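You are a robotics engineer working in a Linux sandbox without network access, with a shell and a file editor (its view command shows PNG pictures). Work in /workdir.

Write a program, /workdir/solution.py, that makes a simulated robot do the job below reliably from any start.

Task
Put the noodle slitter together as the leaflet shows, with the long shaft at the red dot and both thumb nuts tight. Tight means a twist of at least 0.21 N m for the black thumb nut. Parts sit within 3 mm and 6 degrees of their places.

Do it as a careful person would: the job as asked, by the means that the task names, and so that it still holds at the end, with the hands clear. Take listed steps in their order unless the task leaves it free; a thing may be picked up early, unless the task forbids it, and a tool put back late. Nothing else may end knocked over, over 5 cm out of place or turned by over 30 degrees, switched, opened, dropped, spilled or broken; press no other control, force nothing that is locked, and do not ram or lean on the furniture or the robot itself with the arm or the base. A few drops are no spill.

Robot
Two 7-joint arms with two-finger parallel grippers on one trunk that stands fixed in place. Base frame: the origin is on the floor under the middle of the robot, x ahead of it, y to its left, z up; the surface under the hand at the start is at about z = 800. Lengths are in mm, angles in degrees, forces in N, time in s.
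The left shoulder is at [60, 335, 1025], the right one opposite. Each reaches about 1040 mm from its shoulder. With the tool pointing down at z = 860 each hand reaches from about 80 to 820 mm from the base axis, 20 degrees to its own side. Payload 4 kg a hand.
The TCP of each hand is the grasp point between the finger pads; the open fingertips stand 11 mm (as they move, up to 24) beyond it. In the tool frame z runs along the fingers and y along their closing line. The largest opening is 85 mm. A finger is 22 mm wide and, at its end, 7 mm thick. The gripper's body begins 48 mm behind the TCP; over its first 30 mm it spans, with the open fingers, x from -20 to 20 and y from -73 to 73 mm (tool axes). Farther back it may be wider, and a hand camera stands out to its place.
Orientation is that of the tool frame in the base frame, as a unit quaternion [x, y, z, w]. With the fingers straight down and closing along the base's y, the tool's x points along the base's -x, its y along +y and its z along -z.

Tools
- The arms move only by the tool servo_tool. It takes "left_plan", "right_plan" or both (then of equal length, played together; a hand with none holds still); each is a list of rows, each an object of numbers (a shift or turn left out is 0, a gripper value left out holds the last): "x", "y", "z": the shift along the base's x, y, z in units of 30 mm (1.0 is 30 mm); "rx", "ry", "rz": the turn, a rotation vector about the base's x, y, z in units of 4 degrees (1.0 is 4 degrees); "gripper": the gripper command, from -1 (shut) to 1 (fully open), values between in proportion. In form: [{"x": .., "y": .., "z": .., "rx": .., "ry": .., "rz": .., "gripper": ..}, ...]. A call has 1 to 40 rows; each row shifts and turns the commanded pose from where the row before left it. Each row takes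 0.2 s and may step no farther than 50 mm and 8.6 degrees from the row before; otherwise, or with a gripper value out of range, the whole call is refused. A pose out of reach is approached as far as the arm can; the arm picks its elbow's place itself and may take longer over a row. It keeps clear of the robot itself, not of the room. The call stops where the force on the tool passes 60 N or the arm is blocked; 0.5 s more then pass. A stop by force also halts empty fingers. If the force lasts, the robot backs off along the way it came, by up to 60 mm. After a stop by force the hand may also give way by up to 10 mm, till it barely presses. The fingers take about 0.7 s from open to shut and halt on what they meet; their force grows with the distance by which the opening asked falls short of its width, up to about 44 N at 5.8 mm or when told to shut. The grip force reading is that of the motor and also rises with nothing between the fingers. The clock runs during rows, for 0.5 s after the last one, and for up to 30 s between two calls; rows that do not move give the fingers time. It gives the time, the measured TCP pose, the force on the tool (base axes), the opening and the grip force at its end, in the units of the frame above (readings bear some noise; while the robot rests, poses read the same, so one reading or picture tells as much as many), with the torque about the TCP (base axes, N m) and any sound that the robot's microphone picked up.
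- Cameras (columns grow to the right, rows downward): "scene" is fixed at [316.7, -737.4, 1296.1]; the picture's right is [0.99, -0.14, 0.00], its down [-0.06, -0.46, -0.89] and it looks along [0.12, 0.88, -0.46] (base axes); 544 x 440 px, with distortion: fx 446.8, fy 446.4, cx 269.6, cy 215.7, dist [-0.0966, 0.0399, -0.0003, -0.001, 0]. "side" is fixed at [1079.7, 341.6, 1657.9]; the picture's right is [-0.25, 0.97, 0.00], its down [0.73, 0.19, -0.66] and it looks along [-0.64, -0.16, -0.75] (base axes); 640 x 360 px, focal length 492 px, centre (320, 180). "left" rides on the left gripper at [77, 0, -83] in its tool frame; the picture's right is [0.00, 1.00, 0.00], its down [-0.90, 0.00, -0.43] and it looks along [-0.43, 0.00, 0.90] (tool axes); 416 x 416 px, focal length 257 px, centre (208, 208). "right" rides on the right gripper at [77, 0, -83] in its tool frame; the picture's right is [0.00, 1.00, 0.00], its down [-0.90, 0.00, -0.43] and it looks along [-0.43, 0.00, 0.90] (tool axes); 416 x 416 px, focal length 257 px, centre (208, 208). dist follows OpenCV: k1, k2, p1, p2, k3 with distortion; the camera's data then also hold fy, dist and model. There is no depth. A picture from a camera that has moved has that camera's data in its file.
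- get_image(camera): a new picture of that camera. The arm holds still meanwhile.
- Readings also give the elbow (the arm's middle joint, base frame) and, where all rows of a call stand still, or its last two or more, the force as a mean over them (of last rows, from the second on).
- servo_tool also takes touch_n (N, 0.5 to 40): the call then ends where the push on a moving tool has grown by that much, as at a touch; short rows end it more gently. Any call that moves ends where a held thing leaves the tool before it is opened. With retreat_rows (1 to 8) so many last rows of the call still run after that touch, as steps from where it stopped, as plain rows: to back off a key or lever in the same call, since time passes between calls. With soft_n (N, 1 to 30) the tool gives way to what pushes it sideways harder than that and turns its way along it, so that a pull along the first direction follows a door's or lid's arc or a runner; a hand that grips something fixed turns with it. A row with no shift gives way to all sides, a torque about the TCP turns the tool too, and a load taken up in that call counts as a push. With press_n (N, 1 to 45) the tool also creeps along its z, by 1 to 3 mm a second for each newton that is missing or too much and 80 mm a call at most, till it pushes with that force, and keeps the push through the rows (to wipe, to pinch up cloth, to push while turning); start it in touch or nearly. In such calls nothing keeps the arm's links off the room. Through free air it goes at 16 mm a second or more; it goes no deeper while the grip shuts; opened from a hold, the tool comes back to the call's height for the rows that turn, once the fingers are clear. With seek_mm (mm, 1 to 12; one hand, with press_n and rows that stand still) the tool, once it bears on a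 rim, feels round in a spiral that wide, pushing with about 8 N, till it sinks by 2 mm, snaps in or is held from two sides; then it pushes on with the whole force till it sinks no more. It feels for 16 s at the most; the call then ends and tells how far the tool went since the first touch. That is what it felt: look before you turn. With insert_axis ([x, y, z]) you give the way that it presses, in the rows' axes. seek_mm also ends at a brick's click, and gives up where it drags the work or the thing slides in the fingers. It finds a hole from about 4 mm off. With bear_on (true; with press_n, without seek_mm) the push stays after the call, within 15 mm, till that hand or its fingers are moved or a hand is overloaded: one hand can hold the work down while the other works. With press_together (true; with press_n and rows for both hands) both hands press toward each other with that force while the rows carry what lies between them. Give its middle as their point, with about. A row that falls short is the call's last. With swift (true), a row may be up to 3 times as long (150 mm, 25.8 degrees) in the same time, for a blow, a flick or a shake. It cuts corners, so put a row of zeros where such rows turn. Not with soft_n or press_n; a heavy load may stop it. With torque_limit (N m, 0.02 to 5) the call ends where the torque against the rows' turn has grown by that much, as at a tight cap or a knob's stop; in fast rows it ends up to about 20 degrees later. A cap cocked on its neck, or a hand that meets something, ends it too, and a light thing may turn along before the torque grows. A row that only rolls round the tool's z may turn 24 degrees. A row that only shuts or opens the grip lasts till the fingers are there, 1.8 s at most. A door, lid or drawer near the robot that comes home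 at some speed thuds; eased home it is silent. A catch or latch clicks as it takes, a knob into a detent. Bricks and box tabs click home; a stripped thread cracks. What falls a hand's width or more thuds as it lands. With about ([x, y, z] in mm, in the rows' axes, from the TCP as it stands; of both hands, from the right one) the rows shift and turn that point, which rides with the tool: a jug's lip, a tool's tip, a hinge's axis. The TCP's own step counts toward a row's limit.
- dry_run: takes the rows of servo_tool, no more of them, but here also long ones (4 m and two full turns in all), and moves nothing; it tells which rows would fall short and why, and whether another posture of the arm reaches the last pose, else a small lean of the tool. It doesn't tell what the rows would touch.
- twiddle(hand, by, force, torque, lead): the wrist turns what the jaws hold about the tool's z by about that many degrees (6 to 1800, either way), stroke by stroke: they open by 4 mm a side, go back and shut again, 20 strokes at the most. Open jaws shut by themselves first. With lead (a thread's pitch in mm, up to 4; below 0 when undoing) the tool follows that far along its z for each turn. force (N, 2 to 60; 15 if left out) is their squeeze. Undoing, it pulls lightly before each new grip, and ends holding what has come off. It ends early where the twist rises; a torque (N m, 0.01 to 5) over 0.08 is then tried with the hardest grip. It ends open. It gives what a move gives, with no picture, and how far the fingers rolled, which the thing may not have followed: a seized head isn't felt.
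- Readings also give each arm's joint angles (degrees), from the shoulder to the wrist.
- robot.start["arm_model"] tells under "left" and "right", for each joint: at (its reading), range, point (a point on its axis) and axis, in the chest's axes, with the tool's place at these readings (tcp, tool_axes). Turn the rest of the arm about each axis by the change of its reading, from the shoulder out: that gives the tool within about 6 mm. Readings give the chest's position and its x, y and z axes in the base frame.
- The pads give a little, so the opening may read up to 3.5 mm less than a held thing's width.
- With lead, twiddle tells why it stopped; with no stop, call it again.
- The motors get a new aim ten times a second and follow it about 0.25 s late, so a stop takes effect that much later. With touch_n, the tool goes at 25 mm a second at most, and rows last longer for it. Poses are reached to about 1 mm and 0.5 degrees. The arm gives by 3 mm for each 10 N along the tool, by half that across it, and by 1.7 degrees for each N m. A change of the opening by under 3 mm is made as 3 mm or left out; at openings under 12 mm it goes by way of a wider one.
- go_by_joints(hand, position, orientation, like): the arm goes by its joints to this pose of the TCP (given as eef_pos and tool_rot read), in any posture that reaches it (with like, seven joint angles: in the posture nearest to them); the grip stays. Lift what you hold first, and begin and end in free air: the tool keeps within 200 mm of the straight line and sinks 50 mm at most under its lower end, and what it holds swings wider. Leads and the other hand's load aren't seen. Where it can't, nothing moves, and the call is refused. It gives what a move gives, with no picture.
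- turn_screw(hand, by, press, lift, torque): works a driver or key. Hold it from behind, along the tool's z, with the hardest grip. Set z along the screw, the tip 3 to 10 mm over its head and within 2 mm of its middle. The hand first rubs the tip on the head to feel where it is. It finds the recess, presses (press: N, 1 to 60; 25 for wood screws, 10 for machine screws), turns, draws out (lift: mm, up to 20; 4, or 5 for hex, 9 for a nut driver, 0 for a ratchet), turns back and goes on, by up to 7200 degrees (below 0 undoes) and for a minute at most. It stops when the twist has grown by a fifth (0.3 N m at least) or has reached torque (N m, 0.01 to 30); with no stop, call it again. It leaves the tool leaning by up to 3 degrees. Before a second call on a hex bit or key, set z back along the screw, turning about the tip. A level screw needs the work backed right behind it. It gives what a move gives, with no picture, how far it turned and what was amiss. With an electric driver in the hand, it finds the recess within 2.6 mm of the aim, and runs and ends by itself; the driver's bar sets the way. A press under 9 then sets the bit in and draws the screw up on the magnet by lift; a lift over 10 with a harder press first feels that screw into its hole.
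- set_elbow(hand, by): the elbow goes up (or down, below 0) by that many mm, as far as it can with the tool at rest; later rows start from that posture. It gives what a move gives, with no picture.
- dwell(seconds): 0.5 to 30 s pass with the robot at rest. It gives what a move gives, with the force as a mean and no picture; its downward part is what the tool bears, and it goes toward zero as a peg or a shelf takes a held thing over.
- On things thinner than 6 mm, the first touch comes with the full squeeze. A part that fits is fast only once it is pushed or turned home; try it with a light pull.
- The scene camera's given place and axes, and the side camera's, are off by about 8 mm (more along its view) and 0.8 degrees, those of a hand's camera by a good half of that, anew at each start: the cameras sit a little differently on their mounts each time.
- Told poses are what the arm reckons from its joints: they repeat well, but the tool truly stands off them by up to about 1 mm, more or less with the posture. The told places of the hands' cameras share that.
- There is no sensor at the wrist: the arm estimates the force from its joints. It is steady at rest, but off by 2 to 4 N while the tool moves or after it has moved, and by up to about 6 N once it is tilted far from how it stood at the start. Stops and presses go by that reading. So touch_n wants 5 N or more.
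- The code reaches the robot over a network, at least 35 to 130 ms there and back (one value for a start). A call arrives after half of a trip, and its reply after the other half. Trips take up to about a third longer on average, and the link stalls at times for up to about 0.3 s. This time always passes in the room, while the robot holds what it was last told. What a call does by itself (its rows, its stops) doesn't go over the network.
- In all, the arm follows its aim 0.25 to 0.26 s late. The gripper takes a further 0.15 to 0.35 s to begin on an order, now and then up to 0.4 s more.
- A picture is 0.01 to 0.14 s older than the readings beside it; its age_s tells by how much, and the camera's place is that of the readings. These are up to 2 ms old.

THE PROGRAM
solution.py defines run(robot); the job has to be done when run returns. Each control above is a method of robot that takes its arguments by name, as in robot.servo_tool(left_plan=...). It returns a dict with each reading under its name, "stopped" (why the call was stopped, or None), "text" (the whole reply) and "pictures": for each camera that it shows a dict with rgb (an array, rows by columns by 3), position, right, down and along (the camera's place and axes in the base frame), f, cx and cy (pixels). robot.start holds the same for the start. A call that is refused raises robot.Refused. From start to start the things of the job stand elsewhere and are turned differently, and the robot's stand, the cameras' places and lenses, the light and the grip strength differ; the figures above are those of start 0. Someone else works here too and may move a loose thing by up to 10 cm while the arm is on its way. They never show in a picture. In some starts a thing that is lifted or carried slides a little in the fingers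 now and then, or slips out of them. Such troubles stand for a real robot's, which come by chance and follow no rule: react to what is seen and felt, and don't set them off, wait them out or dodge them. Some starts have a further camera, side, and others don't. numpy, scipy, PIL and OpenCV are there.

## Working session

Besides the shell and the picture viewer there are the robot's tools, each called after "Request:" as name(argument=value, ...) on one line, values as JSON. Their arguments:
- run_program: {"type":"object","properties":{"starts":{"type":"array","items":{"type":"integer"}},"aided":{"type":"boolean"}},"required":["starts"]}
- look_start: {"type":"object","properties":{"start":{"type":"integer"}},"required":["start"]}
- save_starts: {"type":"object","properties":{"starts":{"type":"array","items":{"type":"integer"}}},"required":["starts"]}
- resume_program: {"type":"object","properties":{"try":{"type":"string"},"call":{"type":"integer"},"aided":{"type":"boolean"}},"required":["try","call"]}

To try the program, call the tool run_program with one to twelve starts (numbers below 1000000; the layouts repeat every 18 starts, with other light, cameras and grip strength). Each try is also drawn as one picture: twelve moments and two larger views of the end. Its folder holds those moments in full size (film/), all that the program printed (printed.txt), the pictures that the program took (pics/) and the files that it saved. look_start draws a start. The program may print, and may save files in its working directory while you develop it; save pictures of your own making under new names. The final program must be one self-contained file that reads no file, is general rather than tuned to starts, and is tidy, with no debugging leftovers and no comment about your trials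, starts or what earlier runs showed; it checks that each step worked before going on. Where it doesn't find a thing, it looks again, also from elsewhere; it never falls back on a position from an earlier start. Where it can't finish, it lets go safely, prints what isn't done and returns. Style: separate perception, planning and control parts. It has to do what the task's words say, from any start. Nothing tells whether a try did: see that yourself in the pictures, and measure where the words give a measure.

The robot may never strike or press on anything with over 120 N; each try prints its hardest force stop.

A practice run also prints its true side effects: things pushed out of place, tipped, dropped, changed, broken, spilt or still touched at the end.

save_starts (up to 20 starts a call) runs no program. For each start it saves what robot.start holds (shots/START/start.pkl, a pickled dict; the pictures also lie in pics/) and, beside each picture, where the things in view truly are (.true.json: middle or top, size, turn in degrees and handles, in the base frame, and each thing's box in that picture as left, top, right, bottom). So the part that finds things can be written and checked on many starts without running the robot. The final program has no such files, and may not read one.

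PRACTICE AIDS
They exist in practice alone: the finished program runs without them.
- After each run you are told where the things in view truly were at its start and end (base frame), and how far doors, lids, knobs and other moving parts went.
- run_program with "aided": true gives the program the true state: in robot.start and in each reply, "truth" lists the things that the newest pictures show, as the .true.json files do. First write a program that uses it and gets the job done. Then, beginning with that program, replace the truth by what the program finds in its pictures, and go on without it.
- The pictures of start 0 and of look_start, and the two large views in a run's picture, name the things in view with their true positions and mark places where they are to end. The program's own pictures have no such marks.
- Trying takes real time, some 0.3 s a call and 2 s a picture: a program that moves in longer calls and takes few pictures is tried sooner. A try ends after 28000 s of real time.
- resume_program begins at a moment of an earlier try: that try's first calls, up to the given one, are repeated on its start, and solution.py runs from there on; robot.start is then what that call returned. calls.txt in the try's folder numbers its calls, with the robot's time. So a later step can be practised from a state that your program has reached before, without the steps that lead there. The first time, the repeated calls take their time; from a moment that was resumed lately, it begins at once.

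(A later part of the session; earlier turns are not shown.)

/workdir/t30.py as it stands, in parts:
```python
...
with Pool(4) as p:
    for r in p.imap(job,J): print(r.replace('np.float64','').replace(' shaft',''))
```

Request:
run_program(starts=[68,70,71,72,73,74,75,76,77,82,87])

```text
start 68: the program ran to its end; ended at 1482 s after 562 calls; force stops 0; side effects: none; picture: runs/028_start68/film.png
truly, at the start (base frame, mm): slitter frame middle [462.0, 216.0, 865.0], turned -10.0 degrees; short shaft middle [600.0, 500.0, 861.0], turned -111.0 degrees; long shaft middle [581.0, 454.0, 871.0], turned -111.0 degrees; steel slitting ring middle [430.0, 544.0, 806.0], turned -165.0 degrees; blue spacer middle [292.0, -13.0, 806.0], turned -119.0 degrees; steel slitting ring middle [318.0, 375.0, 806.0], turned 90.0 degrees; blue spacer middle [485.0, 28.0, 806.0], turned 48.0 degrees; steel slitting ring middle [455.0, 368.0, 806.0], turned 170.0 degrees; blue spacer middle [358.0, -232.0, 806.0], turned 156.0 degrees; steel slitting ring middle [584.0, 85.0, 806.0], turned -62.0 degrees; blue spacer middle [612.0, 152.0, 806.0], turned 69.0 degrees; steel slitting ring middle [319.0, 638.0, 806.0], turned 157.0 degrees; blue spacer middle [644.0, -144.0, 806.0], turned -34.0 degrees; red gear middle [372.0, 63.0, 806.0], turned -111.0 degrees; red gear middle [253.0, -93.0, 806.0], turned 118.0 degrees; bearing plate middle [535.0, -173.0, 805.0], turned 85.0 degrees
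truly, at the end (base frame, mm): slitter frame middle [462.0, 216.0, 865.0], turned -10.0 degrees; short shaft middle [443.0, 220.0, 869.0], turned -166.0 degrees; long shaft middle [482.0, 213.0, 879.0], turned -100.0 degrees; steel slitting ring middle [482.0, 213.0, 869.0], turned 156.0 degrees; blue spacer middle [482.0, 213.0, 857.0], turned -67.0 degrees; steel slitting ring middle [443.0, 219.0, 856.0], turned 80.0 degrees; blue spacer middle [443.0, 220.0, 844.0], turned 64.0 degrees; steel slitting ring middle [443.0, 219.0, 832.0], turned 136.0 degrees; blue spacer middle [443.0, 220.0, 869.0], turned -154.0 degrees; steel slitting ring middle [482.0, 213.0, 844.0], turned -52.0 degrees; blue spacer middle [482.0, 213.0, 832.0], turned 122.0 degrees; steel slitting ring middle [443.0, 220.0, 881.0], turned 103.0 degrees; blue spacer middle [482.0, 213.0, 881.0], turned 3.0 degrees; red gear middle [443.0, 220.0, 893.0], turned -89.0 degrees; red gear middle [482.0, 213.0, 893.0], turned 171.0 degrees; bearing plate middle [462.0, 217.0, 907.0], turned -10.0 degrees
#139 Trouble with the ring: the ring slipped out of the fingers
#377 Trouble with the plate: the plate slipped out of the fingers
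#562 The slitter is assembled.
END calls 562 t 1481.7 pecks [] untwists 3

start 70: the program ran to its end; ended at 1398 s after 514 calls; force stops 0; side effects: none; picture: runs/028_start70/film.png
truly, at the start (base frame, mm): slitter frame middle [452.0, 132.0, 865.0], turned -92.0 degrees; short shaft middle [595.0, 480.0, 861.0], turned -89.0 degrees; long shaft middle [595.0, 430.0, 871.0], turned -89.0 degrees; steel slitting ring middle [346.0, -7.0, 806.0], turned 100.0 degrees; blue spacer middle [405.0, -176.0, 806.0], turned -71.0 degrees; steel slitting ring middle [261.0, 432.0, 806.0], turned 105.0 degrees; blue spacer middle [337.0, -271.0, 806.0], turned -37.0 degrees; steel slitting ring middle [452.0, 403.0, 806.0], turned 42.0 degrees; blue spacer middle [273.0, -147.0, 806.0], turned -152.0 degrees; steel slitting ring middle [702.0, 490.0, 806.0], turned -43.0 degrees; blue spacer middle [370.0, -341.0, 806.0], turned -55.0 degrees; steel slitting ring middle [341.0, 356.0, 806.0], turned 106.0 degrees; blue spacer middle [334.0, 165.0, 806.0], turned 83.0 degrees; red gear middle [555.0, 236.0, 806.0], turned 98.0 degrees; red gear middle [374.0, -92.0, 806.0], turned -99.0 degrees; bearing plate middle [564.0, -33.0, 805.0], turned 99.0 degrees
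truly, at the end (base frame, mm): slitter frame middle [452.0, 132.0, 865.0], turned -92.0 degrees; short shaft middle [453.0, 152.0, 869.0], turned 118.0 degrees; long shaft middle [451.0, 111.0, 879.0], turned 176.0 degrees; steel slitting ring middle [453.0, 152.0, 832.0], turned 49.0 degrees; blue spacer middle [453.0, 152.0, 844.0], turned -109.0 degrees; steel slitting ring middle [451.0, 111.0, 869.0], turned -17.0 degrees; blue spacer middle [453.0, 152.0, 869.0], turned -69.0 degrees; steel slitting ring middle [453.0, 152.0, 856.0], turned -63.0 degrees; blue spacer middle [451.0, 111.0, 857.0], turned 175.0 degrees; steel slitting ring middle [453.0, 151.0, 881.0], turned 168.0 degrees; blue spacer middle [451.0, 111.0, 881.0], turned -72.0 degrees; steel slitting ring middle [451.0, 111.0, 844.0], turned 10.0 degrees; blue spacer middle [451.0, 112.0, 832.0], turned 41.0 degrees; red gear middle [453.0, 151.0, 893.0], turned -13.0 degrees; red gear middle [451.0, 111.0, 893.0], turned -115.0 degrees; bearing plate middle [452.0, 131.0, 907.0], turned 88.0 degrees
#185 Trouble with the ring: the fingers missed the ring
#514 The slitter is assembled.
END calls 514 t 1397.7 pecks [0, 1, 18] untwists 4

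start 71: the program ran to its end; ended at 1364 s after 531 calls; force stops 0; side effects: none; picture: runs/028_start71/film.png
truly, at the start (base frame, mm): slitter frame middle [522.0, 175.0, 865.0], turned -89.0 degrees; short shaft middle [614.0, 449.0, 861.0], turned -87.0 degrees; long shaft middle [617.0, 399.0, 871.0], turned -87.0 degrees; steel slitting ring middle [524.0, 345.0, 806.0], turned -113.0 degrees; blue spacer middle [656.0, -239.0, 806.0], turned -140.0 degrees; steel slitting ring middle [680.0, 570.0, 806.0], turned -161.0 degrees; blue spacer middle [476.0, 8.0, 806.0], turned -99.0 degrees; steel slitting ring middle [488.0, 535.0, 806.0], turned 22.0 degrees; blue spacer middle [676.0, -23.0, 806.0], turned 43.0 degrees; steel slitting ring middle [596.0, -37.0, 806.0], turned 104.0 degrees; blue spacer middle [421.0, 172.0, 806.0], turned 16.0 degrees; steel slitting ring middle [654.0, 112.0, 806.0], turned 110.0 degrees; blue spacer middle [404.0, -141.0, 806.0], turned -98.0 degrees; red gear middle [493.0, -62.0, 806.0], turned 27.0 degrees; red gear middle [735.0, -140.0, 806.0], turned 165.0 degrees; bearing plate middle [553.0, -165.0, 805.0], turned -170.0 degrees
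truly, at the end (base frame, mm): slitter frame middle [522.0, 175.0, 865.0], turned -89.0 degrees; short shaft middle [521.0, 195.0, 869.0], turned 125.0 degrees; long shaft middle [522.0, 155.0, 879.0], turned -178.0 degrees; steel slitting ring middle [522.0, 155.0, 844.0], turned 131.0 degrees; blue spacer middle [522.0, 155.0, 881.0], turned -154.0 degrees; steel slitting ring middle [521.0, 195.0, 881.0], turned 96.0 degrees; blue spacer middle [521.0, 195.0, 844.0], turned -141.0 degrees; steel slitting ring middle [522.0, 155.0, 869.0], turned -99.0 degrees; blue spacer middle [521.0, 195.0, 869.0], turned 15.0 degrees; steel slitting ring middle [521.0, 195.0, 856.0], turned 47.0 degrees; blue spacer middle [522.0, 155.0, 832.0], turned 3.0 degrees; steel slitting ring middle [521.0, 195.0, 832.0], turned 38.0 degrees; blue spacer middle [522.0, 155.0, 857.0], turned -130.0 degrees; red gear middle [521.0, 195.0, 893.0], turned -10.0 degrees; red gear middle [522.0, 155.0, 893.0], turned 136.0 degrees; bearing plate middle [521.0, 175.0, 907.0], turned 91.0 degrees
#424 Trouble with the nut: the fingers missed the nut
#531 The slitter is assembled.
END calls 531 t 1364.0 pecks [] untwists None

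start 72: the program ran to its end; ended at 1208 s after 460 calls; force stops 0; side effects: none; picture: runs/028_start72/film.png
truly, at the start (base frame, mm): slitter frame middle [541.0, 164.0, 865.0], turned -45.0 degrees; short shaft middle [581.0, 546.0, 861.0], turned -71.0 degrees; long shaft middle [598.0, 499.0, 871.0], turned -71.0 degrees; steel slitting ring middle [489.0, 529.0, 806.0], turned 142.0 degrees; blue spacer middle [709.0, -89.0, 806.0], turned 47.0 degrees; steel slitting ring middle [368.0, 583.0, 806.0], turned 44.0 degrees; blue spacer middle [391.0, 139.0, 806.0], turned 16.0 degrees; steel slitting ring middle [313.0, 341.0, 806.0], turned -176.0 degrees; blue spacer middle [522.0, -183.0, 806.0], turned -134.0 degrees; steel slitting ring middle [394.0, 57.0, 806.0], turned 100.0 degrees; blue spacer middle [339.0, -235.0, 806.0], turned 144.0 degrees; steel slitting ring middle [560.0, 628.0, 806.0], turned 157.0 degrees; blue spacer middle [317.0, 178.0, 806.0], turned 18.0 degrees; red gear middle [362.0, -84.0, 806.0], turned -10.0 degrees; red gear middle [406.0, -276.0, 806.0], turned -110.0 degrees; bearing plate middle [542.0, -46.0, 805.0], turned 92.0 degrees
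truly, at the end (base frame, mm): slitter frame middle [541.0, 164.0, 865.0], turned -45.0 degrees; short shaft middle [528.0, 178.0, 869.0], turned 169.0 degrees; long shaft middle [556.0, 149.0, 879.0], turned -135.0 degrees; steel slitting ring middle [527.0, 178.0, 856.0], turned 65.0 degrees; blue spacer middle [556.0, 150.0, 881.0], turned 61.0 degrees; steel slitting ring middle [556.0, 150.0, 869.0], turned -46.0 degrees; blue spacer middle [555.0, 149.0, 832.0], turned -2.0 degrees; steel slitting ring middle [556.0, 149.0, 844.0], turned 142.0 degrees; blue spacer middle [556.0, 149.0, 857.0], turned -122.0 degrees; steel slitting ring middle [527.0, 178.0, 832.0], turned 97.0 degrees; blue spacer middle [528.0, 178.0, 869.0], turned 158.0 degrees; steel slitting ring middle [528.0, 178.0, 881.0], turned 30.0 degrees; blue spacer middle [527.0, 178.0, 844.0], turned -2.0 degrees; red gear middle [528.0, 178.0, 893.0], turned 12.0 degrees; red gear middle [556.0, 150.0, 893.0], turned -91.0 degrees; bearing plate middle [542.0, 164.0, 907.0], turned 135.0 degrees
#460 The slitter is assembled.
END calls 460 t 1207.6 pecks [] untwists None

start 73: the program ran to its end; ended at 1391 s after 531 calls; force stops 0; side effects: none; picture: runs/028_start73/film.png
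truly, at the start (base frame, mm): slitter frame middle [563.0, 165.0, 865.0], turned 3.0 degrees; short shaft middle [611.0, 427.0, 861.0], turned -93.0 degrees; long shaft middle [608.0, 378.0, 871.0], turned -93.0 degrees; steel slitting ring middle [335.0, 209.0, 806.0], turned -110.0 degrees; blue spacer middle [383.0, 132.0, 806.0], turned 65.0 degrees; steel slitting ring middle [455.0, 389.0, 806.0], turned -11.0 degrees; blue spacer middle [624.0, -188.0, 806.0], turned 114.0 degrees; steel slitting ring middle [365.0, 314.0, 806.0], turned -127.0 degrees; blue spacer middle [361.0, -159.0, 806.0], turned -132.0 degrees; steel slitting ring middle [523.0, 497.0, 806.0], turned -9.0 degrees; blue spacer middle [436.0, -255.0, 806.0], turned -37.0 degrees; steel slitting ring middle [441.0, 564.0, 806.0], turned -135.0 degrees; blue spacer middle [451.0, -3.0, 806.0], turned 8.0 degrees; red gear middle [588.0, -89.0, 806.0], turned 14.0 degrees; red gear middle [409.0, -372.0, 806.0], turned 147.0 degrees; bearing plate middle [614.0, -318.0, 805.0], turned 83.0 degrees
truly, at the end (base frame, mm): slitter frame middle [563.0, 165.0, 865.0], turned 3.0 degrees; short shaft middle [544.0, 164.0, 869.0], turned -150.0 degrees; long shaft middle [583.0, 165.0, 879.0], turned -86.0 degrees; steel slitting ring middle [543.0, 164.0, 832.0], turned -73.0 degrees; blue spacer middle [583.0, 166.0, 832.0], turned 102.0 degrees; steel slitting ring middle [543.0, 163.0, 856.0], turned -22.0 degrees; blue spacer middle [544.0, 164.0, 869.0], turned 132.0 degrees; steel slitting ring middle [583.0, 166.0, 844.0], turned -124.0 degrees; blue spacer middle [583.0, 166.0, 857.0], turned -71.0 degrees; steel slitting ring middle [583.0, 166.0, 869.0], turned -17.0 degrees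; blue spacer middle [584.0, 166.0, 881.0], turned 26.0 degrees; steel slitting ring middle [544.0, 163.0, 881.0], turned -162.0 degrees; blue spacer middle [543.0, 164.0, 844.0], turned 53.0 degrees; red gear middle [543.0, 164.0, 893.0], turned 59.0 degrees; red gear middle [584.0, 166.0, 893.0], turned -131.0 degrees; bearing plate middle [564.0, 165.0, 907.0], turned -177.0 degrees
#130 Trouble with the ring: the ring slipped out of the fingers
#531 The slitter is assembled.
END calls 531 t 1391.2 pecks [] untwists 3

start 74: the program ran to its end; ended at 1197 s after 459 calls; force stops 0; side effects: none; picture: runs/028_start74/film.png
truly, at the start (base frame, mm): slitter frame middle [431.0, 238.0, 865.0], turned -67.0 degrees; short shaft middle [563.0, 588.0, 861.0], turned -77.0 degrees; long shaft middle [573.0, 539.0, 871.0], turned -77.0 degrees; steel slitting ring middle [243.0, 433.0, 806.0], turned 151.0 degrees; blue spacer middle [616.0, 170.0, 806.0], turned -21.0 degrees; steel slitting ring middle [364.0, 582.0, 806.0], turned 84.0 degrees; blue spacer middle [453.0, 87.0, 806.0], turned -90.0 degrees; steel slitting ring middle [295.0, 592.0, 806.0], turned -85.0 degrees; blue spacer middle [271.0, 180.0, 806.0], turned 45.0 degrees; steel slitting ring middle [363.0, 670.0, 806.0], turned -12.0 degrees; blue spacer middle [283.0, -51.0, 806.0], turned 112.0 degrees; steel slitting ring middle [346.0, 442.0, 806.0], turned -69.0 degrees; blue spacer middle [376.0, 69.0, 806.0], turned 71.0 degrees; red gear middle [548.0, 37.0, 806.0], turned 147.0 degrees; red gear middle [269.0, 111.0, 806.0], turned 54.0 degrees; bearing plate middle [443.0, -68.0, 805.0], turned 76.0 degrees
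truly, at the end (base frame, mm): slitter frame middle [431.0, 238.0, 865.0], turned -67.0 degrees; short shaft middle [423.0, 256.0, 869.0], turned 142.0 degrees; long shaft middle [439.0, 220.0, 879.0], turned -155.0 degrees; steel slitting ring middle [439.0, 219.0, 844.0], turned 55.0 degrees; blue spacer middle [423.0, 256.0, 869.0], turned -87.0 degrees; steel slitting ring middle [423.0, 256.0, 856.0], turned -13.0 degrees; blue spacer middle [439.0, 220.0, 832.0], turned -80.0 degrees; steel slitting ring middle [439.0, 220.0, 869.0], turned 169.0 degrees; blue spacer middle [423.0, 256.0, 844.0], turned 24.0 degrees; steel slitting ring middle [423.0, 256.0, 881.0], turned -124.0 degrees; blue spacer middle [439.0, 220.0, 881.0], turned 103.0 degrees; steel slitting ring middle [423.0, 256.0, 832.0], turned -147.0 degrees; blue spacer middle [439.0, 219.0, 857.0], turned 55.0 degrees; red gear middle [439.0, 220.0, 893.0], turned 113.0 degrees; red gear middle [423.0, 256.0, 893.0], turned 35.0 degrees; bearing plate middle [431.0, 238.0, 907.0], turned 113.0 degrees
#453 The slitter is assembled.
END calls 453 t 1196.8 pecks [19] untwists 3

start 75: the program ran to its end; ended at 1192 s after 459 calls; force stops 0; side effects: none; picture: runs/028_start75/film.png
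truly, at the start (base frame, mm): slitter frame middle [429.0, 92.0, 865.0], turned 78.0 degrees; short shaft middle [484.0, 576.0, 861.0], turned -86.0 degrees; long shaft middle [488.0, 526.0, 871.0], turned -86.0 degrees; steel slitting ring middle [606.0, 327.0, 806.0], turned -63.0 degrees; blue spacer middle [442.0, -119.0, 806.0], turned -53.0 degrees; steel slitting ring middle [399.0, 525.0, 806.0], turned -124.0 degrees; blue spacer middle [265.0, 7.0, 806.0], turned -66.0 degrees; steel slitting ring middle [244.0, 606.0, 806.0], turned 11.0 degrees; blue spacer middle [320.0, 115.0, 806.0], turned 104.0 degrees; steel slitting ring middle [387.0, 380.0, 806.0], turned 149.0 degrees; blue spacer middle [438.0, 268.0, 806.0], turned 68.0 degrees; steel slitting ring middle [578.0, 404.0, 806.0], turned -11.0 degrees; blue spacer middle [479.0, -198.0, 806.0], turned -169.0 degrees; red gear middle [582.0, 101.0, 806.0], turned 96.0 degrees; red gear middle [370.0, -160.0, 806.0], turned -48.0 degrees; bearing plate middle [580.0, -44.0, 805.0], turned -92.0 degrees
truly, at the end (base frame, mm): slitter frame middle [429.0, 92.0, 865.0], turned 78.0 degrees; short shaft middle [425.0, 73.0, 869.0], turned 112.0 degrees; long shaft middle [434.0, 112.0, 879.0], turned 168.0 degrees; steel slitting ring middle [433.0, 112.0, 844.0], turned -26.0 degrees; blue spacer middle [425.0, 72.0, 869.0], turned -110.0 degrees; steel slitting ring middle [433.0, 112.0, 869.0], turned 102.0 degrees; blue spacer middle [433.0, 112.0, 857.0], turned -108.0 degrees; steel slitting ring middle [425.0, 72.0, 881.0], turned -152.0 degrees; blue spacer middle [434.0, 112.0, 832.0], turned 64.0 degrees; steel slitting ring middle [425.0, 72.0, 832.0], turned 76.0 degrees; blue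 spacer middle [425.0, 72.0, 844.0], turned -22.0 degrees; steel slitting ring middle [425.0, 72.0, 856.0], turned -127.0 degrees; blue spacer middle [433.0, 112.0, 881.0], turned 134.0 degrees; red gear middle [425.0, 73.0, 893.0], turned 44.0 degrees; red gear middle [434.0, 112.0, 893.0], turned -80.0 degrees; bearing plate middle [429.0, 92.0, 907.0], turned -103.0 degrees
#459 The slitter is assembled.
END calls 459 t 1191.7 pecks [] untwists None

start 76: the program ran to its end; ended at 1376 s after 545 calls; force stops 0; side effects: none; picture: runs/028_start76/film.png
truly, at the start (base frame, mm): slitter frame middle [503.0, 239.0, 865.0], turned 8.0 degrees; short shaft middle [557.0, 500.0, 861.0], turned -83.0 degrees; long shaft middle [563.0, 451.0, 871.0], turned -83.0 degrees; steel slitting ring middle [295.0, 584.0, 806.0], turned 178.0 degrees; blue spacer middle [268.0, 79.0, 806.0], turned -147.0 degrees; steel slitting ring middle [385.0, 535.0, 806.0], turned -107.0 degrees; blue spacer middle [408.0, 41.0, 806.0], turned 42.0 degrees; steel slitting ring middle [447.0, 399.0, 806.0], turned 148.0 degrees; blue spacer middle [602.0, 44.0, 806.0], turned -88.0 degrees; steel slitting ring middle [355.0, 374.0, 806.0], turned 68.0 degrees; blue spacer middle [471.0, -210.0, 806.0], turned -171.0 degrees; steel slitting ring middle [656.0, 560.0, 806.0], turned -33.0 degrees; blue spacer middle [310.0, -171.0, 806.0], turned -42.0 degrees; red gear middle [404.0, -28.0, 806.0], turned -143.0 degrees; red gear middle [425.0, 124.0, 806.0], turned 29.0 degrees; bearing plate middle [571.0, -50.0, 805.0], turned 176.0 degrees
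truly, at the end (base frame, mm): slitter frame middle [503.0, 239.0, 865.0], turned 8.0 degrees; short shaft middle [483.0, 236.0, 869.0], turned -158.0 degrees; long shaft middle [523.0, 241.0, 879.0], turned -82.0 degrees; steel slitting ring middle [484.0, 237.0, 881.0], turned 144.0 degrees; blue spacer middle [523.0, 242.0, 857.0], turned -99.0 degrees; steel slitting ring middle [483.0, 237.0, 856.0], turned -124.0 degrees; blue spacer middle [483.0, 236.0, 844.0], turned 85.0 degrees; steel slitting ring middle [483.0, 236.0, 832.0], turned 145.0 degrees; blue spacer middle [523.0, 241.0, 832.0], turned -40.0 degrees; steel slitting ring middle [523.0, 241.0, 844.0], turned 58.0 degrees; blue spacer middle [483.0, 237.0, 869.0], turned -99.0 degrees; steel slitting ring middle [523.0, 242.0, 869.0], turned -36.0 degrees; blue spacer middle [523.0, 242.0, 881.0], turned 26.0 degrees; red gear middle [523.0, 242.0, 893.0], turned -82.0 degrees; red gear middle [483.0, 236.0, 893.0], turned 66.0 degrees; bearing plate middle [503.0, 239.0, 907.0], turned -172.0 degrees
#160 Trouble with the spacer: the spacer is not at its place
#204 Trouble with the spacer: the spacer slipped out of the fingers
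#545 The slitter is assembled.
END calls 545 t 1376.4 pecks [18, 18, 18] untwists 3

start 77: the program ran to its end; ended at 1236 s after 469 calls; force stops 0; side effects: none; picture: runs/028_start77/film.png
truly, at the start (base frame, mm): slitter frame middle [444.0, 220.0, 865.0], turned -175.0 degrees; short shaft middle [615.0, 524.0, 861.0], turned -121.0 degrees; long shaft middle [590.0, 481.0, 871.0], turned -121.0 degrees; steel slitting ring middle [650.0, 308.0, 806.0], turned 146.0 degrees; blue spacer middle [683.0, 204.0, 806.0], turned 163.0 degrees; steel slitting ring middle [347.0, 582.0, 806.0], turned -171.0 degrees; blue spacer middle [513.0, -143.0, 806.0], turned 142.0 degrees; steel slitting ring middle [539.0, 675.0, 806.0], turned -39.0 degrees; blue spacer middle [681.0, -148.0, 806.0], turned -10.0 degrees; steel slitting ring middle [397.0, 446.0, 806.0], turned -118.0 degrees; blue spacer middle [610.0, 177.0, 806.0], turned 94.0 degrees; steel slitting ring middle [807.0, 534.0, 806.0], turned -90.0 degrees; blue spacer middle [457.0, -82.0, 806.0], turned 157.0 degrees; red gear middle [383.0, 341.0, 806.0], turned -117.0 degrees; red gear middle [435.0, 29.0, 806.0], turned -46.0 degrees; bearing plate middle [558.0, 39.0, 805.0], turned -105.0 degrees
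truly, at the end (base frame, mm): slitter frame middle [444.0, 220.0, 865.0], turned -175.0 degrees; short shaft middle [464.0, 222.0, 869.0], turned -145.0 degrees; long shaft middle [424.0, 219.0, 879.0], turned -84.0 degrees; steel slitting ring middle [464.0, 222.0, 832.0], turned 151.0 degrees; blue spacer middle [464.0, 222.0, 844.0], turned -38.0 degrees; steel slitting ring middle [464.0, 222.0, 856.0], turned 148.0 degrees; blue spacer middle [464.0, 222.0, 869.0], turned -168.0 degrees; steel slitting ring middle [424.0, 218.0, 869.0], turned -66.0 degrees; blue spacer middle [424.0, 218.0, 881.0], turned 55.0 degrees; steel slitting ring middle [424.0, 218.0, 844.0], turned -134.0 degrees; blue spacer middle [424.0, 218.0, 832.0], turned 106.0 degrees; steel slitting ring middle [464.0, 222.0, 881.0], turned 5.0 degrees; blue spacer middle [424.0, 218.0, 857.0], turned -156.0 degrees; red gear middle [464.0, 222.0, 893.0], turned -118.0 degrees; red gear middle [424.0, 219.0, 893.0], turned -17.0 degrees; bearing plate middle [444.0, 220.0, 907.0], turned 5.0 degrees
#469 The slitter is assembled.
END calls 469 t 1236.0 pecks ['s15'] untwists 1

start 82: the program ran to its end; ended at 1236 s after 457 calls; force stops 0; side effects: none; picture: runs/028_start82/film.png
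truly, at the start (base frame, mm): slitter frame middle [488.0, 200.0, 865.0], turned -92.0 degrees; short shaft middle [585.0, 535.0, 861.0], turned -101.0 degrees; long shaft middle [576.0, 486.0, 871.0], turned -101.0 degrees; steel slitting ring middle [607.0, 269.0, 806.0], turned -124.0 degrees; blue spacer middle [346.0, 101.0, 806.0], turned -131.0 degrees; steel slitting ring middle [428.0, 655.0, 806.0], turned 51.0 degrees; blue spacer middle [327.0, -185.0, 806.0], turned -94.0 degrees; steel slitting ring middle [465.0, 479.0, 806.0], turned 31.0 degrees; blue spacer middle [355.0, -48.0, 806.0], turned 33.0 degrees; steel slitting ring middle [620.0, 177.0, 806.0], turned 147.0 degrees; blue spacer middle [285.0, -100.0, 806.0], turned 55.0 degrees; steel slitting ring middle [388.0, 524.0, 806.0], turned 113.0 degrees; blue spacer middle [625.0, -166.0, 806.0], turned 178.0 degrees; red gear middle [355.0, 170.0, 806.0], turned -100.0 degrees; red gear middle [440.0, 6.0, 806.0], turned -94.0 degrees; bearing plate middle [458.0, -188.0, 805.0], turned -63.0 degrees
truly, at the end (base frame, mm): slitter frame middle [488.0, 200.0, 865.0], turned -92.0 degrees; short shaft middle [488.0, 220.0, 869.0], turned 123.0 degrees; long shaft middle [487.0, 180.0, 879.0], turned 179.0 degrees; steel slitting ring middle [487.0, 180.0, 844.0], turned 142.0 degrees; blue spacer middle [487.0, 180.0, 832.0], turned -176.0 degrees; steel slitting ring middle [489.0, 220.0, 881.0], turned -86.0 degrees; blue spacer middle [489.0, 220.0, 869.0], turned -126.0 degrees; steel slitting ring middle [489.0, 220.0, 856.0], turned -78.0 degrees; blue spacer middle [489.0, 220.0, 844.0], turned -19.0 degrees; steel slitting ring middle [489.0, 220.0, 832.0], turned 77.0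 degrees; blue spacer middle [487.0, 180.0, 857.0], turned 9.0 degrees; steel slitting ring middle [487.0, 180.0, 869.0], turned -11.0 degrees; blue spacer middle [487.0, 180.0, 881.0], turned 147.0 degrees; red gear middle [488.0, 220.0, 893.0], turned -148.0 degrees; red gear middle [487.0, 180.0, 893.0], turned -159.0 degrees; bearing plate middle [488.0, 200.0, 907.0], turned -92.0 degrees
#457 The slitter is assembled.
END calls 457 t 1235.6 pecks [1] untwists None

start 87: the program ran to its end; ended at 2691 s after 1013 calls; force stops 0; side effects: none; picture: runs/028_start87/film.png
truly, at the start (base frame, mm): slitter frame middle [616.0, 56.0, 865.0], turned -1.0 degrees; short shaft middle [636.0, 368.0, 861.0], turned -93.0 degrees; long shaft middle [633.0, 318.0, 871.0], turned -93.0 degrees; steel slitting ring middle [414.0, 165.0, 806.0], turned -77.0 degrees; blue spacer middle [665.0, -55.0, 806.0], turned -41.0 degrees; steel slitting ring middle [589.0, 496.0, 806.0], turned -22.0 degrees; blue spacer middle [361.0, 18.0, 806.0], turned 20.0 degrees; steel slitting ring middle [373.0, 418.0, 806.0], turned -167.0 degrees; blue spacer middle [559.0, -381.0, 806.0], turned -52.0 degrees; steel slitting ring middle [518.0, 178.0, 806.0], turned -81.0 degrees; blue spacer middle [476.0, 31.0, 806.0], turned 120.0 degrees; steel slitting ring middle [442.0, 305.0, 806.0], turned 89.0 degrees; blue spacer middle [472.0, -168.0, 806.0], turned -116.0 degrees; red gear middle [562.0, -280.0, 806.0], turned -145.0 degrees; red gear middle [492.0, -48.0, 806.0], turned 129.0 degrees; bearing plate middle [697.0, -206.0, 805.0], turned -108.0 degrees
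truly, at the end (base frame, mm): slitter frame middle [584.0, 58.0, 865.0], turned -1.0 degrees; short shaft middle [564.0, 58.0, 869.0], turned -157.0 degrees; long shaft middle [604.0, 57.0, 879.0], turned -91.0 degrees; steel slitting ring middle [604.0, 57.0, 844.0], turned -43.0 degrees; blue spacer middle [564.0, 58.0, 869.0], turned 32.0 degrees; steel slitting ring middle [564.0, 58.0, 881.0], turned -39.0 degrees; blue spacer middle [604.0, 57.0, 832.0], turned 61.0 degrees; steel slitting ring middle [604.0, 57.0, 869.0], turned 176.0 degrees; blue spacer middle [604.0, 57.0, 881.0], turned 58.0 degrees; steel slitting ring middle [564.0, 58.0, 832.0], turned -65.0 degrees; blue spacer middle [604.0, 57.0, 857.0], turned -47.0 degrees; steel slitting ring middle [564.0, 58.0, 856.0], turned 118.0 degrees; blue spacer middle [564.0, 58.0, 844.0], turned -76.0 degrees; red gear middle [604.0, 57.0, 893.0], turned -114.0 degrees; red gear middle [564.0, 58.0, 893.0], turned 169.0 degrees; bearing plate middle [584.0, 58.0, 907.0], turned 179.0 degrees
#197 Trouble with the spacer: the spacer is not where it was
#324 Trouble with the spacer: the spacer slipped out of the fingers
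#464 Trouble with the plate: the plate slipped out of the fingers
#545 Trouble with the bush: the bush slipped out of the fingers
#620 Trouble with the bush: the bush slipped out of the fingers
#768 Trouble with the bush: the bush slipped out of the fingers
#816 Trouble with the bush: the bush slipped out of the fingers
#1013 The slitter is assembled.
END calls 1013 t 2691.2 pecks [] untwists 8
```

```bash
cd /workdir && cat > ends.py <<'EOF'
import sys,glob,cv2,numpy as np
ims=[]
for d in sorted(glob.glob(f'/workdir/runs/{sys.argv[1]}_start*')):
    f=sorted(glob.glob(d+'/pics/*left.png'),key=lambda p:int(p.split('/')[-1].split('_')[0]))[-1]
    im=cv2.imread(f)[0:300,58:358]; im=cv2.resize(im,(390,390),interpolation=cv2.INTER_CUBIC); cv2.putText(im,d.split('start')[-1],(4,18),0,.6,(0,0,255),2); ims.append(im)
ims+=[ims[0]*0]*(-len(ims)%4)
cv2.imwrite('/tmp/a.png',np.vstack([np.hstack(ims[i:i+4]) for i in range(0,len(ims),4)]))
EOF
python3 ends.py 028; grep "step 15 build" -A400 runs/028_start87/log.txt | grep ">>\|== call\|SET DOWN\|RIGHTING\|grip 0\|left the tool\|STRAY" | sed -E 's/views \[[^]]*\]//; s/np.float64//g; s/([0-9]\.[0-9])[0-9]+/\1/g' | cut -c1-150 | head -50
```

```text
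== call 536 t=1159.6 step 15 build bush
  #542 grip 0 -> 25.9 pos [ 491.6 -272.   835.9]
  #544 servo_tool {} pos [419.4, -189.8, 862.9] F [-2.4, 3.7, 1.0] Tz 0.2 w 0.0 stop=row 7 (right hand): the held thing left the tool  
>> Trouble with the bush: the bush slipped out of the fingers
== call 545 t=1177.9 step 15 recover bush
STRAY bush 575 [448.0, -223.0, 809.0]  0.8 [ 446.1 -221.1  811.5] tilt 66 to -47 
STRAY bush 584 [446.0, -221.0, 812.0]  0.8 [ 446.4 -221.0  811.5] tilt 66 to -49 
  RIGHTING bush tilt 66: ('right', Pose(pos=array([ 456.1 , -231.9,  830.1]), yaw=131.4, lean=(32.0)), (0, 0, 13.5), 26.0)
  #588 grip 0 -> 25.1 pos [ 456.2 -231.9  830. ]
  #594 SET DOWN bush [ 420.6 -190.0  809.1] tilt 0 lean -34
STRAY bush 602 [421.0, -190.0, 809.0]  0.9 [ 420.3 -189.9   809.0] tilt 0 to 0 
STRAY bush 611 [420.0, -190.0, 809.0]  0.9 [ 420.4 -189.8  809.0] tilt 0 to 0 
  #617 grip 0 -> 25.1 pos [ 420.9 -189.4  835.8]
  #619 servo_tool {} pos [467.0, -87.4, 994.4] F [0.2, -0.6, -0.3] Tz -0.1 w 0.0 stop=row 11 (left hand): the held thing left the tool  heard: thud
>> Trouble with the bush: the bush slipped out of the fingers
== call 620 t=1376.0 step 15 recover bush
STRAY bush 666 [501.0, -74.0, 809.0]  0.8 [501.8 -74.0 809.0] tilt 180 to 0 
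STRAY bush 675 [502.0, -74.0, 809.0]  0.9 [502.0 -73.9 809.0] tilt 180 to 0 
  RIGHTING bush tilt 180: ('left', Pose(pos=array([498.6, -79.7 , 827.3]), yaw=(60.0), lean=(36.0)), (0, 0, 13.5), 26.0)
  #679 grip 0 -> 25.1 pos [499.1 -80.3 827.3]
  #685 SET DOWN bush [495.1 311.5 812.6] tilt 90 lean -54
STRAY bush 693 [495.0, 312.0, 813.0]  0.8 [491.0 310.9 812.7] tilt 90 to -93 
STRAY bush 702 [491.0, 311.0, 813.0]  0.8 [490.9 311.1  812.7] tilt 90 to -93 
  RIGHTING bush tilt 90: ('left', Pose(pos=array([490.1, 294.9, 828.8]), yaw=87.1, lean=(36.0)), (0, 0, 13.5), 26.0)
  #707 grip 0 -> 25.9 pos [489.8 295.  828.9]
  #713 SET DOWN bush [495.7 320.3 809.1 ] tilt 0 lean -54
STRAY bush 721 [496.0, 320.0, 809.0]  0.9 [496.2 320.5 809.0] tilt 0 to 0 
STRAY bush 730 [496.0, 321.0, 809.0]  0.9 [496.1 320.6 809.0] tilt 0 to 0 
  #735 grip 0 -> 25.9 pos [496.4 320.9 836.4]
== call 748 t=1701.0 step 16 build bush
  #754 grip 0 -> 25.9 pos [ 643.4 -373.8  835.6]
  #760 SET DOWN bush [ 465.5  -160.5  809.1] tilt 0 lean 0
  #766 grip 0 -> 25.9 pos [ 466.4 -160.7  835.8]
  #767 servo_tool {} pos [465.7, -160.7, 865.6] F [1.0, -0.6, -0.4] Tz -0.0 w 0.0 stop=row 4 (left hand): the held thing left the tool  
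>> Trouble with the bush: the bush slipped out of the fingers
== call 768 t=1746.2 step 16 recover bush
STRAY bush 799 [465.0, -208.0, 809.0]  0.8 [ 465.8 -208.3  809.0] tilt 180 to 0 
STRAY bush 808 [466.0, -208.0, 809.0]  0.8 [ 465.7 -208.3  809.0] tilt 180 to -0 
  RIGHTING bush tilt 180: ('left', Pose(pos=array([ 470.4, -203.6,  827.3]), yaw=(225.0), lean=(36.0)), (0, 0, 13.5), 26.0)
  #813 grip 0 -> 25.1 pos [ 471.2 -203.2  826.9]
  #815 servo_tool {} pos [470.4, -100.5, 899.9] F [0.2, 0.0, -0.5] Tz -0.1 w 0.0 stop=row 8 (left hand): the held thing left the tool  
>> Trouble with the bush: the bush slipped out of the fingers
== call 816 t=1875.9 step 16 recover bush
STRAY bush 863 [520.0, -112.0, 809.0]  0.8 [ 520.5 -112.1  809.0] tilt 180 to -0 
STRAY bush 873 [521.0, -112.0, 809.0]  0.8 [ 521.0 -112.2  809.0] tilt 180 to 0 
  RIGHTING bush tilt 180: ('left', Pose(pos=array([ 516.3, -116.9,  827.3]), yaw=(45.0), lean=(36.0)), (0, 0, 13.5), 26.0)
  #878 grip 0 -> 25.1 pos [ 516.3 -117.3  827.8]
  #885 SET DOWN bush [527.8  373.0 812.7] tilt 90 lean -54
STRAY bush 893 [528.0, 373.0, 813.0]  0.8 [523.5 374.2 812.7] tilt 90 to 85 
STRAY bush 902 [524.0, 374.0, 813.0]  0.8 [523.4 374.2 812.7] tilt 90 to 85 
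```

View /tmp/a.png

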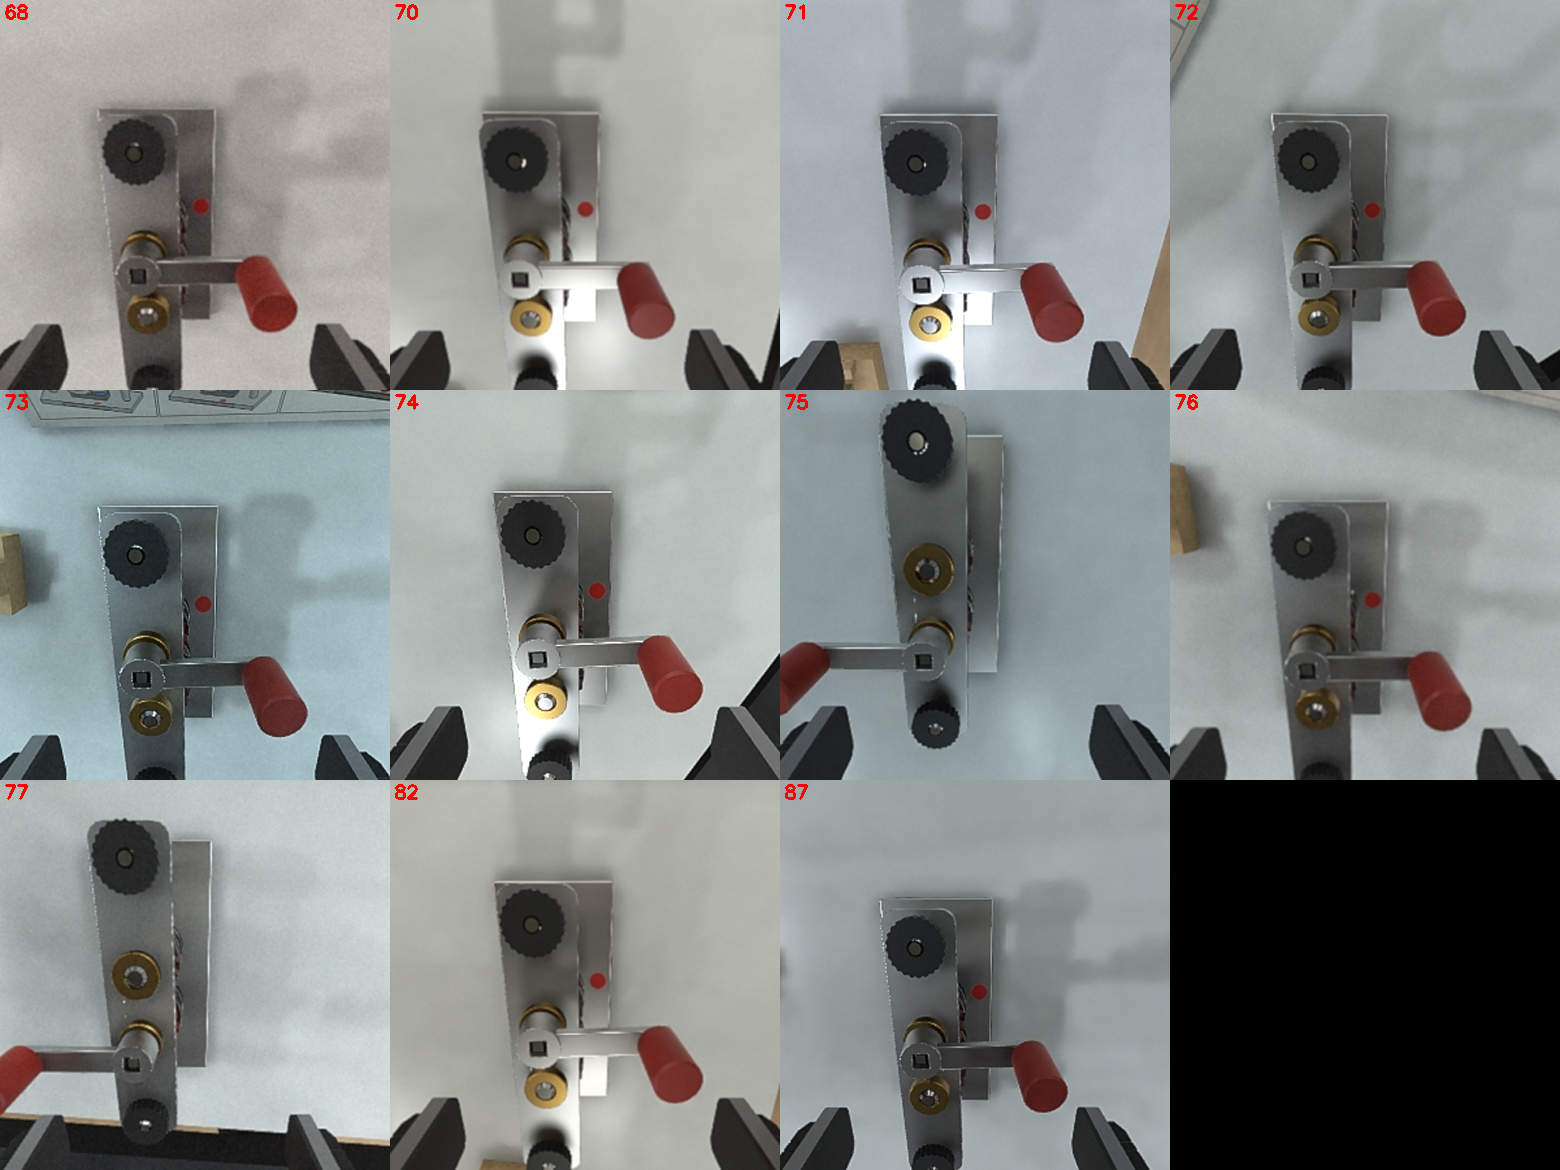

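```bash
cd /workdir && f(){ grep -B$3 -A$4 "$2" runs/028_start$1/log.txt | sed -E 's/views \[[^]]*\]//; s/np.float64//g; s/([0-9]\.[0-9][0-9])[0-9]+/\1/g; s/servo_tool //' | cut -c1-170; echo; }; f 70 "fingers missed" 5 9; f 71 "fingers missed" 5 9; f 76 "not at its place" 16 12; f 76 "step 18 build" 0 26
```

```text
  fit#180 find_built spacer m=0.66 pos [450.76 109.6  858.59] d [-1.17 -2.38 -3.65] yaw -92.4 (+0.0) tilt 0.3
== call 180 t=373.4 step 7 build ring
  fit#182 refit_loose ring m=0.74 pos [451.71 403.21 799.84] d [-0.77 -0.62  0.  ] yaw 0.0 (-0.0) tilt 0.0
  #184 {'touch_n': 8.0} pos [452.0, 404.0, 824.5] F [0.3, 0.3, 0.8] Tz 0.12 w 64.4 stop=  
  #185 grip 0 -> 0.0 pos [452.3 403.7 824.5]
>> Trouble with the ring: the fingers missed the ring
== call 185 t=384.1 step 7 recover ring
  #186 grip 85 -> 85.1 pos [ 329.6 -480.2 1120.1]
  #187 grip 16 -> 15.9 pos [452.3 403.7 824.5]
  stock table 799.8 (array([452.66, 131.7 , 799.84]), -92.4) (array([595.2 , 420.77, 799.84]), -89.0) 12 built 7 lack {'ring': 1}
  fit#207 refit_frame frame m=0.68 pos [452.83 131.59 799.84] d [ 0.17 -0.12  0.  ] yaw -92.3 (+0.1) tilt 0.0
  fit#207 find_built ring m=0.32 pos [453.24 150.82 849.56] d [-0.42 -0.75 -0.69] yaw -92.4 (-0.0) tilt 0.0
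  #209 untwist left load=None [154. -49.  85. 100.  49.  87.  18.] -> [23. 11.  0. 76.  0. 92.  1.]
  fit#211 refit_frame frame m=0.68 pos [452.25 132.07 799.84] d [-0.58  0.48  0.  ] yaw -92.3 (+0.1) tilt 0.0
  fit#211 find_built ring m=0.35 pos [452.69 151.02 848.22] d [-0.39 -1.04 -2.02] yaw -92.4 (-0.0) tilt 0.2

  fit#419 find_built bush m=0.78 pos [522.08 155.01 903.82] d [-0.23 -1.34  1.27] yaw -88.7 (+0.0) tilt 0.6
== call 419 t=787.9 step 17 build nut
  fit#421 refit_loose nut m=0.80 pos [387.9   71.89 800.04] d [-1.16  1.46  0.  ] yaw -0.0 (-0.0) tilt 0.0
  #423 {'touch_n': 8.0} pos [388.1, 71.9, 828.7] F [-0.5, 0.0, 1.0] Tz 0.06 w 48.0 stop=  
  #424 grip 0 -> 0.0 pos [387.8  71.6 828.5]
>> Trouble with the nut: the fingers missed the nut
== call 424 t=796.4 step 17 recover nut
  #425 grip 72 -> 72.0 pos [ 329.9 -479.7 1120.2]
  #426 grip 16 -> 15.9 pos [387.8  71.6 828.5]
  stock table 800.0 (array([521.33, 175.06, 800.04]), -88.7) (array([617.74, 389.05, 800.04]), -86.5) 3 built 17 lack {}
  PLACES [([380.0, -38.0], 0.16)]
STRAY nut 452 [383.0, -8.0, 808.0]  0.95 [383.26  -7.86 808.04] tilt 0 to 0 
STRAY nut 461 [383.0, -8.0, 808.0]  0.95 [383.14  -7.75 808.04] tilt 0 to 0 
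  fit#463 refit_loose nut m=0.86 pos [373.57 263.71 800.04] d [-1.26  0.57  0.  ] yaw -0.0 (-0.0) tilt 0.0
  #465 {'touch_n': 8.0} pos [373.9, 263.5, 828.4] F [0.2, -0.6, 1.3] Tz 0.02 w 48.0 stop=  

== call 144 t=301.4 step 5 build spacer
  fit#146 refit_loose spacer m=0.84 pos [407.38  42.13 800.14] d [-0.41  0.46  0.  ] yaw 0.0 (-0.0) tilt 0.0
  #148 {'touch_n': 8.0} pos [407.7, 41.7, 826.7] F [0.5, 0.4, 0.6] Tz 0.03 w 50.0 stop=  
  #149 grip 0 -> 32.0 pos [407.8  41.7 826.7]
  fit#152 find_load spacer m=0.59 pos [452.94 233.28 959.74] d [-0.06  0.41  0.  ] yaw 52.7 (+0.0) tilt 0.1
  fit#152 find_load spacer m=0.77 pos [453.28 233.42 960.51] d [0.28 0.55 0.76] yaw 52.7 (+0.0) tilt 1.6
  fit#152 trim_frame frame m=0.65 pos [502.87 239.22 800.14] d [ 1.08 -0.41  0.  ] yaw 7.9 (+0.0) tilt 0.0
  tip#152 round tip m=0.76 off [-0.81  0.37  0.  ] yaw -0.0
  #154 line_up in 1: err [-0.15 -0.1   0.2 ] yaw -0.21 lean 0.1
  #155 {'touch_n': 6} pos [482.5, 236.5, 941.1] F [1.3, 0.9, 0.8] Tz 0.15 w 32.0 stop=  
  #156 {'touch_n': 8.0} pos [483.8, 236.1, 880.3] F [-0.5, 0.3, 2.4] Tz 0.07 w 31.1 stop=  
  release spacer at [-19.98  -0.1   53.6 ]
  #157 grip 47 -> 47.2 pos [483.8 236.  880.4]
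  fit#160 refit_frame frame m=0.64 pos [502.63 239.33 800.14] d [-0.24  0.11  0.  ] yaw 7.9 (-0.0) tilt 0.0
  fit#160 find_built spacer m=0.51 pos [481.94 237.11 843.08] d [-0.88  0.52  4.74] yaw 7.9 (-0.0) tilt 0.3
  fit#160 find_built spacer m=0.67 pos [483.97 236.52 850.54] d [ 1.16 -0.06  0.2 ] yaw 7.9 (+0.0) tilt 0.2
>> Trouble with the spacer: the spacer is not at its place
== call 160 t=328.1 step 5 recover spacer
  #161 grip 85 -> 85.1 pos [ 330.6 -481.2 1119.9]
  #162 grip 85 -> 85.1 pos [485.6 211.8 985.3]
  stock table 800.1 (array([502.45, 239.72, 800.14]), 7.9) (array([564.04, 441.88, 800.14]), -83.0) 14 built 5 lack {'spacer': 1}
  fit#182 refit_frame frame m=0.60 pos [502.64 239.54 800.14] d [ 0.18 -0.18  0.  ] yaw 7.9 (+0.0) tilt 0.0
  fit#182 find_built spacer m=0.58 pos [481.88 236.72 843.29] d [-0.94 -0.08  4.95] yaw 7.9 (+0.0) tilt 0.2
  fit#182 find_built spacer m=0.69 pos [483.9  236.37 850.31] d [ 1.07 -0.43 -0.03] yaw 7.9 (-0.0) tilt 0.3
  #184 {'touch_n': 8.0} pos [483.2, 235.9, 934.6] F [0.4, 0.5, 1.2] Tz 0.13 w 30.1 stop=  
  #185 grip 0 -> 12.1 pos [483.2 235.9 934.8]
  #186 {'touch_n': 6} pos [477.0, 235.9, 935.4] F [1.7, 0.9, 0.4] Tz -0.11 w 12.1 stop=  
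  #187 grip 28 -> 28.1 pos [477.1 235.8 935.4]
  #189 {'touch_n': 8.0} pos [521.9, 241.3, 955.1] F [0.0, -0.1, 1.8] Tz 0.01 w 30.8 stop=  

== call 483 t=1096.7 step 18 build nut
  fit#485 refit_loose nut m=0.78 pos [270.07   1.71 800.14] d [-0.48  1.24  0.  ] yaw -0.0 (-0.0) tilt 0.0
  #487 {'touch_n': 8.0} pos [270.4, 1.4, 828.8] F [-0.4, 0.7, 0.3] Tz -0.16 w 48.4 stop=  
  #488 grip 0 -> 30.1 pos [270.6   1.3 829.1]
  fit#491 find_load nut m=0.70 pos [397.06 227.76 959.74] d [-0.09  0.71  0.  ] yaw 67.3 (+0.0) tilt 0.3
  fit#491 find_load nut m=0.74 pos [396.79 227.68 959.79] d [-0.36  0.64  0.05] yaw 67.3 (+0.0) tilt 0.9
  fit#491 trim_frame frame m=0.64 pos [501.44 240.64 800.14] d [ 0.57 -0.15  0.  ] yaw 7.8 (+0.0) tilt 0.0
  tip#491 stud tip m=0.56 off [0.07 0.53 0.  ] yaw -0.0
  #493 line_up in 1: err [-0.54 -0.16 -0.4 ] yaw -0.23 lean -0.3
  #494 {'touch_n': 6} pos [427.3, 230.1, 958.4] F [0.0, -0.9, 1.3] Tz 0.02 w 30.1 stop=row 4 (left hand): TOUCH  
  #497 line_up in 1: err [-0.46  0.13  1.  ] yaw -0.23 lean -0.3
  #498 {'touch_n': 6} pos [426.2, 230.5, 958.2] F [0.2, 1.4, 1.8] Tz -0.08 w 30.1 stop=row 5 (left hand): TOUCH  
  #505 line_up in 5: err [-0.23  0.15  0.4 ] yaw -0.23 lean -0.3
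  #506 {'touch_n': 6} pos [429.0, 230.8, 958.5] F [-0.9, -0.5, 1.8] Tz -0.17 w 30.1 stop=row 4 (left hand): TOUCH  
  #511 line_up in 3: err [ 0.08  0.52 -0.2 ] yaw 0.35 lean -0.3
  #512 {'touch_n': 6} pos [428.0, 228.5, 948.8] F [0.1, 0.6, 2.4] Tz 0.08 w 30.1 stop=row 9 (left hand): TOUCH  
  #514 twiddle {'by': 1800, 'force': 15, 'torque': 0.35, 'lead': 1.25} pos [428.5, 229.0, 946.4] F [-1.1, 0.3, 0.3] Tz -0.11 w 44.8 stop=  fingers rolled: 970.0 | strokes
  #515 twiddle {'by': 1800, 'force': 15, 'torque': 0.35, 'lead': 1.25} pos [428.5, 228.3, 943.4] F [-0.6, -0.7, 0.4] Tz 0.02 w 44.8 stop=  fingers rolled: 720.0 | strokes
  #516 twiddle {'by': 1800, 'force': 15, 'torque': 0.35, 'lead': 1.25} pos [428.9, 227.8, 941.9] F [-1.8, -0.2, 0.4] Tz -0.18 w 44.8 stop=the twist at the wrist rose to t
  #518 grip 0 -> 29.5 pos [428.7 228.8 942. ]
  #520 grip 46 -> 46.1 pos [429.2 227.9 942.2]
  fit#523 refit_frame frame m=0.65 pos [502.41 240.79 800.14] d [0.97 0.15 0.  ] yaw 7.6 (-0.2) tilt 0.0
  fit#523 find_built nut m=0.68 pos [427.31 229.42 911.8 ] d [-0.79 -1.2  -0.34] yaw 7.8 (-0.0) tilt 0.1
  fit#523 find_built nut m=0.66 pos [427.99 229.26 912.96] d [-0.11 -1.37 -5.18] yaw 7.8 (+0.0) tilt 0.2
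== call 523 t=1338.4 step 19 build crank
  fit#525 refit_loose rack m=0.65 pos [564.01 442.37 800.14] d [-0.18  0.52  0.  ] yaw -83.0 (+0.0) tilt 0.0
  fit#525 refit_loose crank m=0.74 pos [570.2  392.39 829.33] d [0.25 0.   0.09] yaw -83.3 (+0.3) tilt 0.0
```

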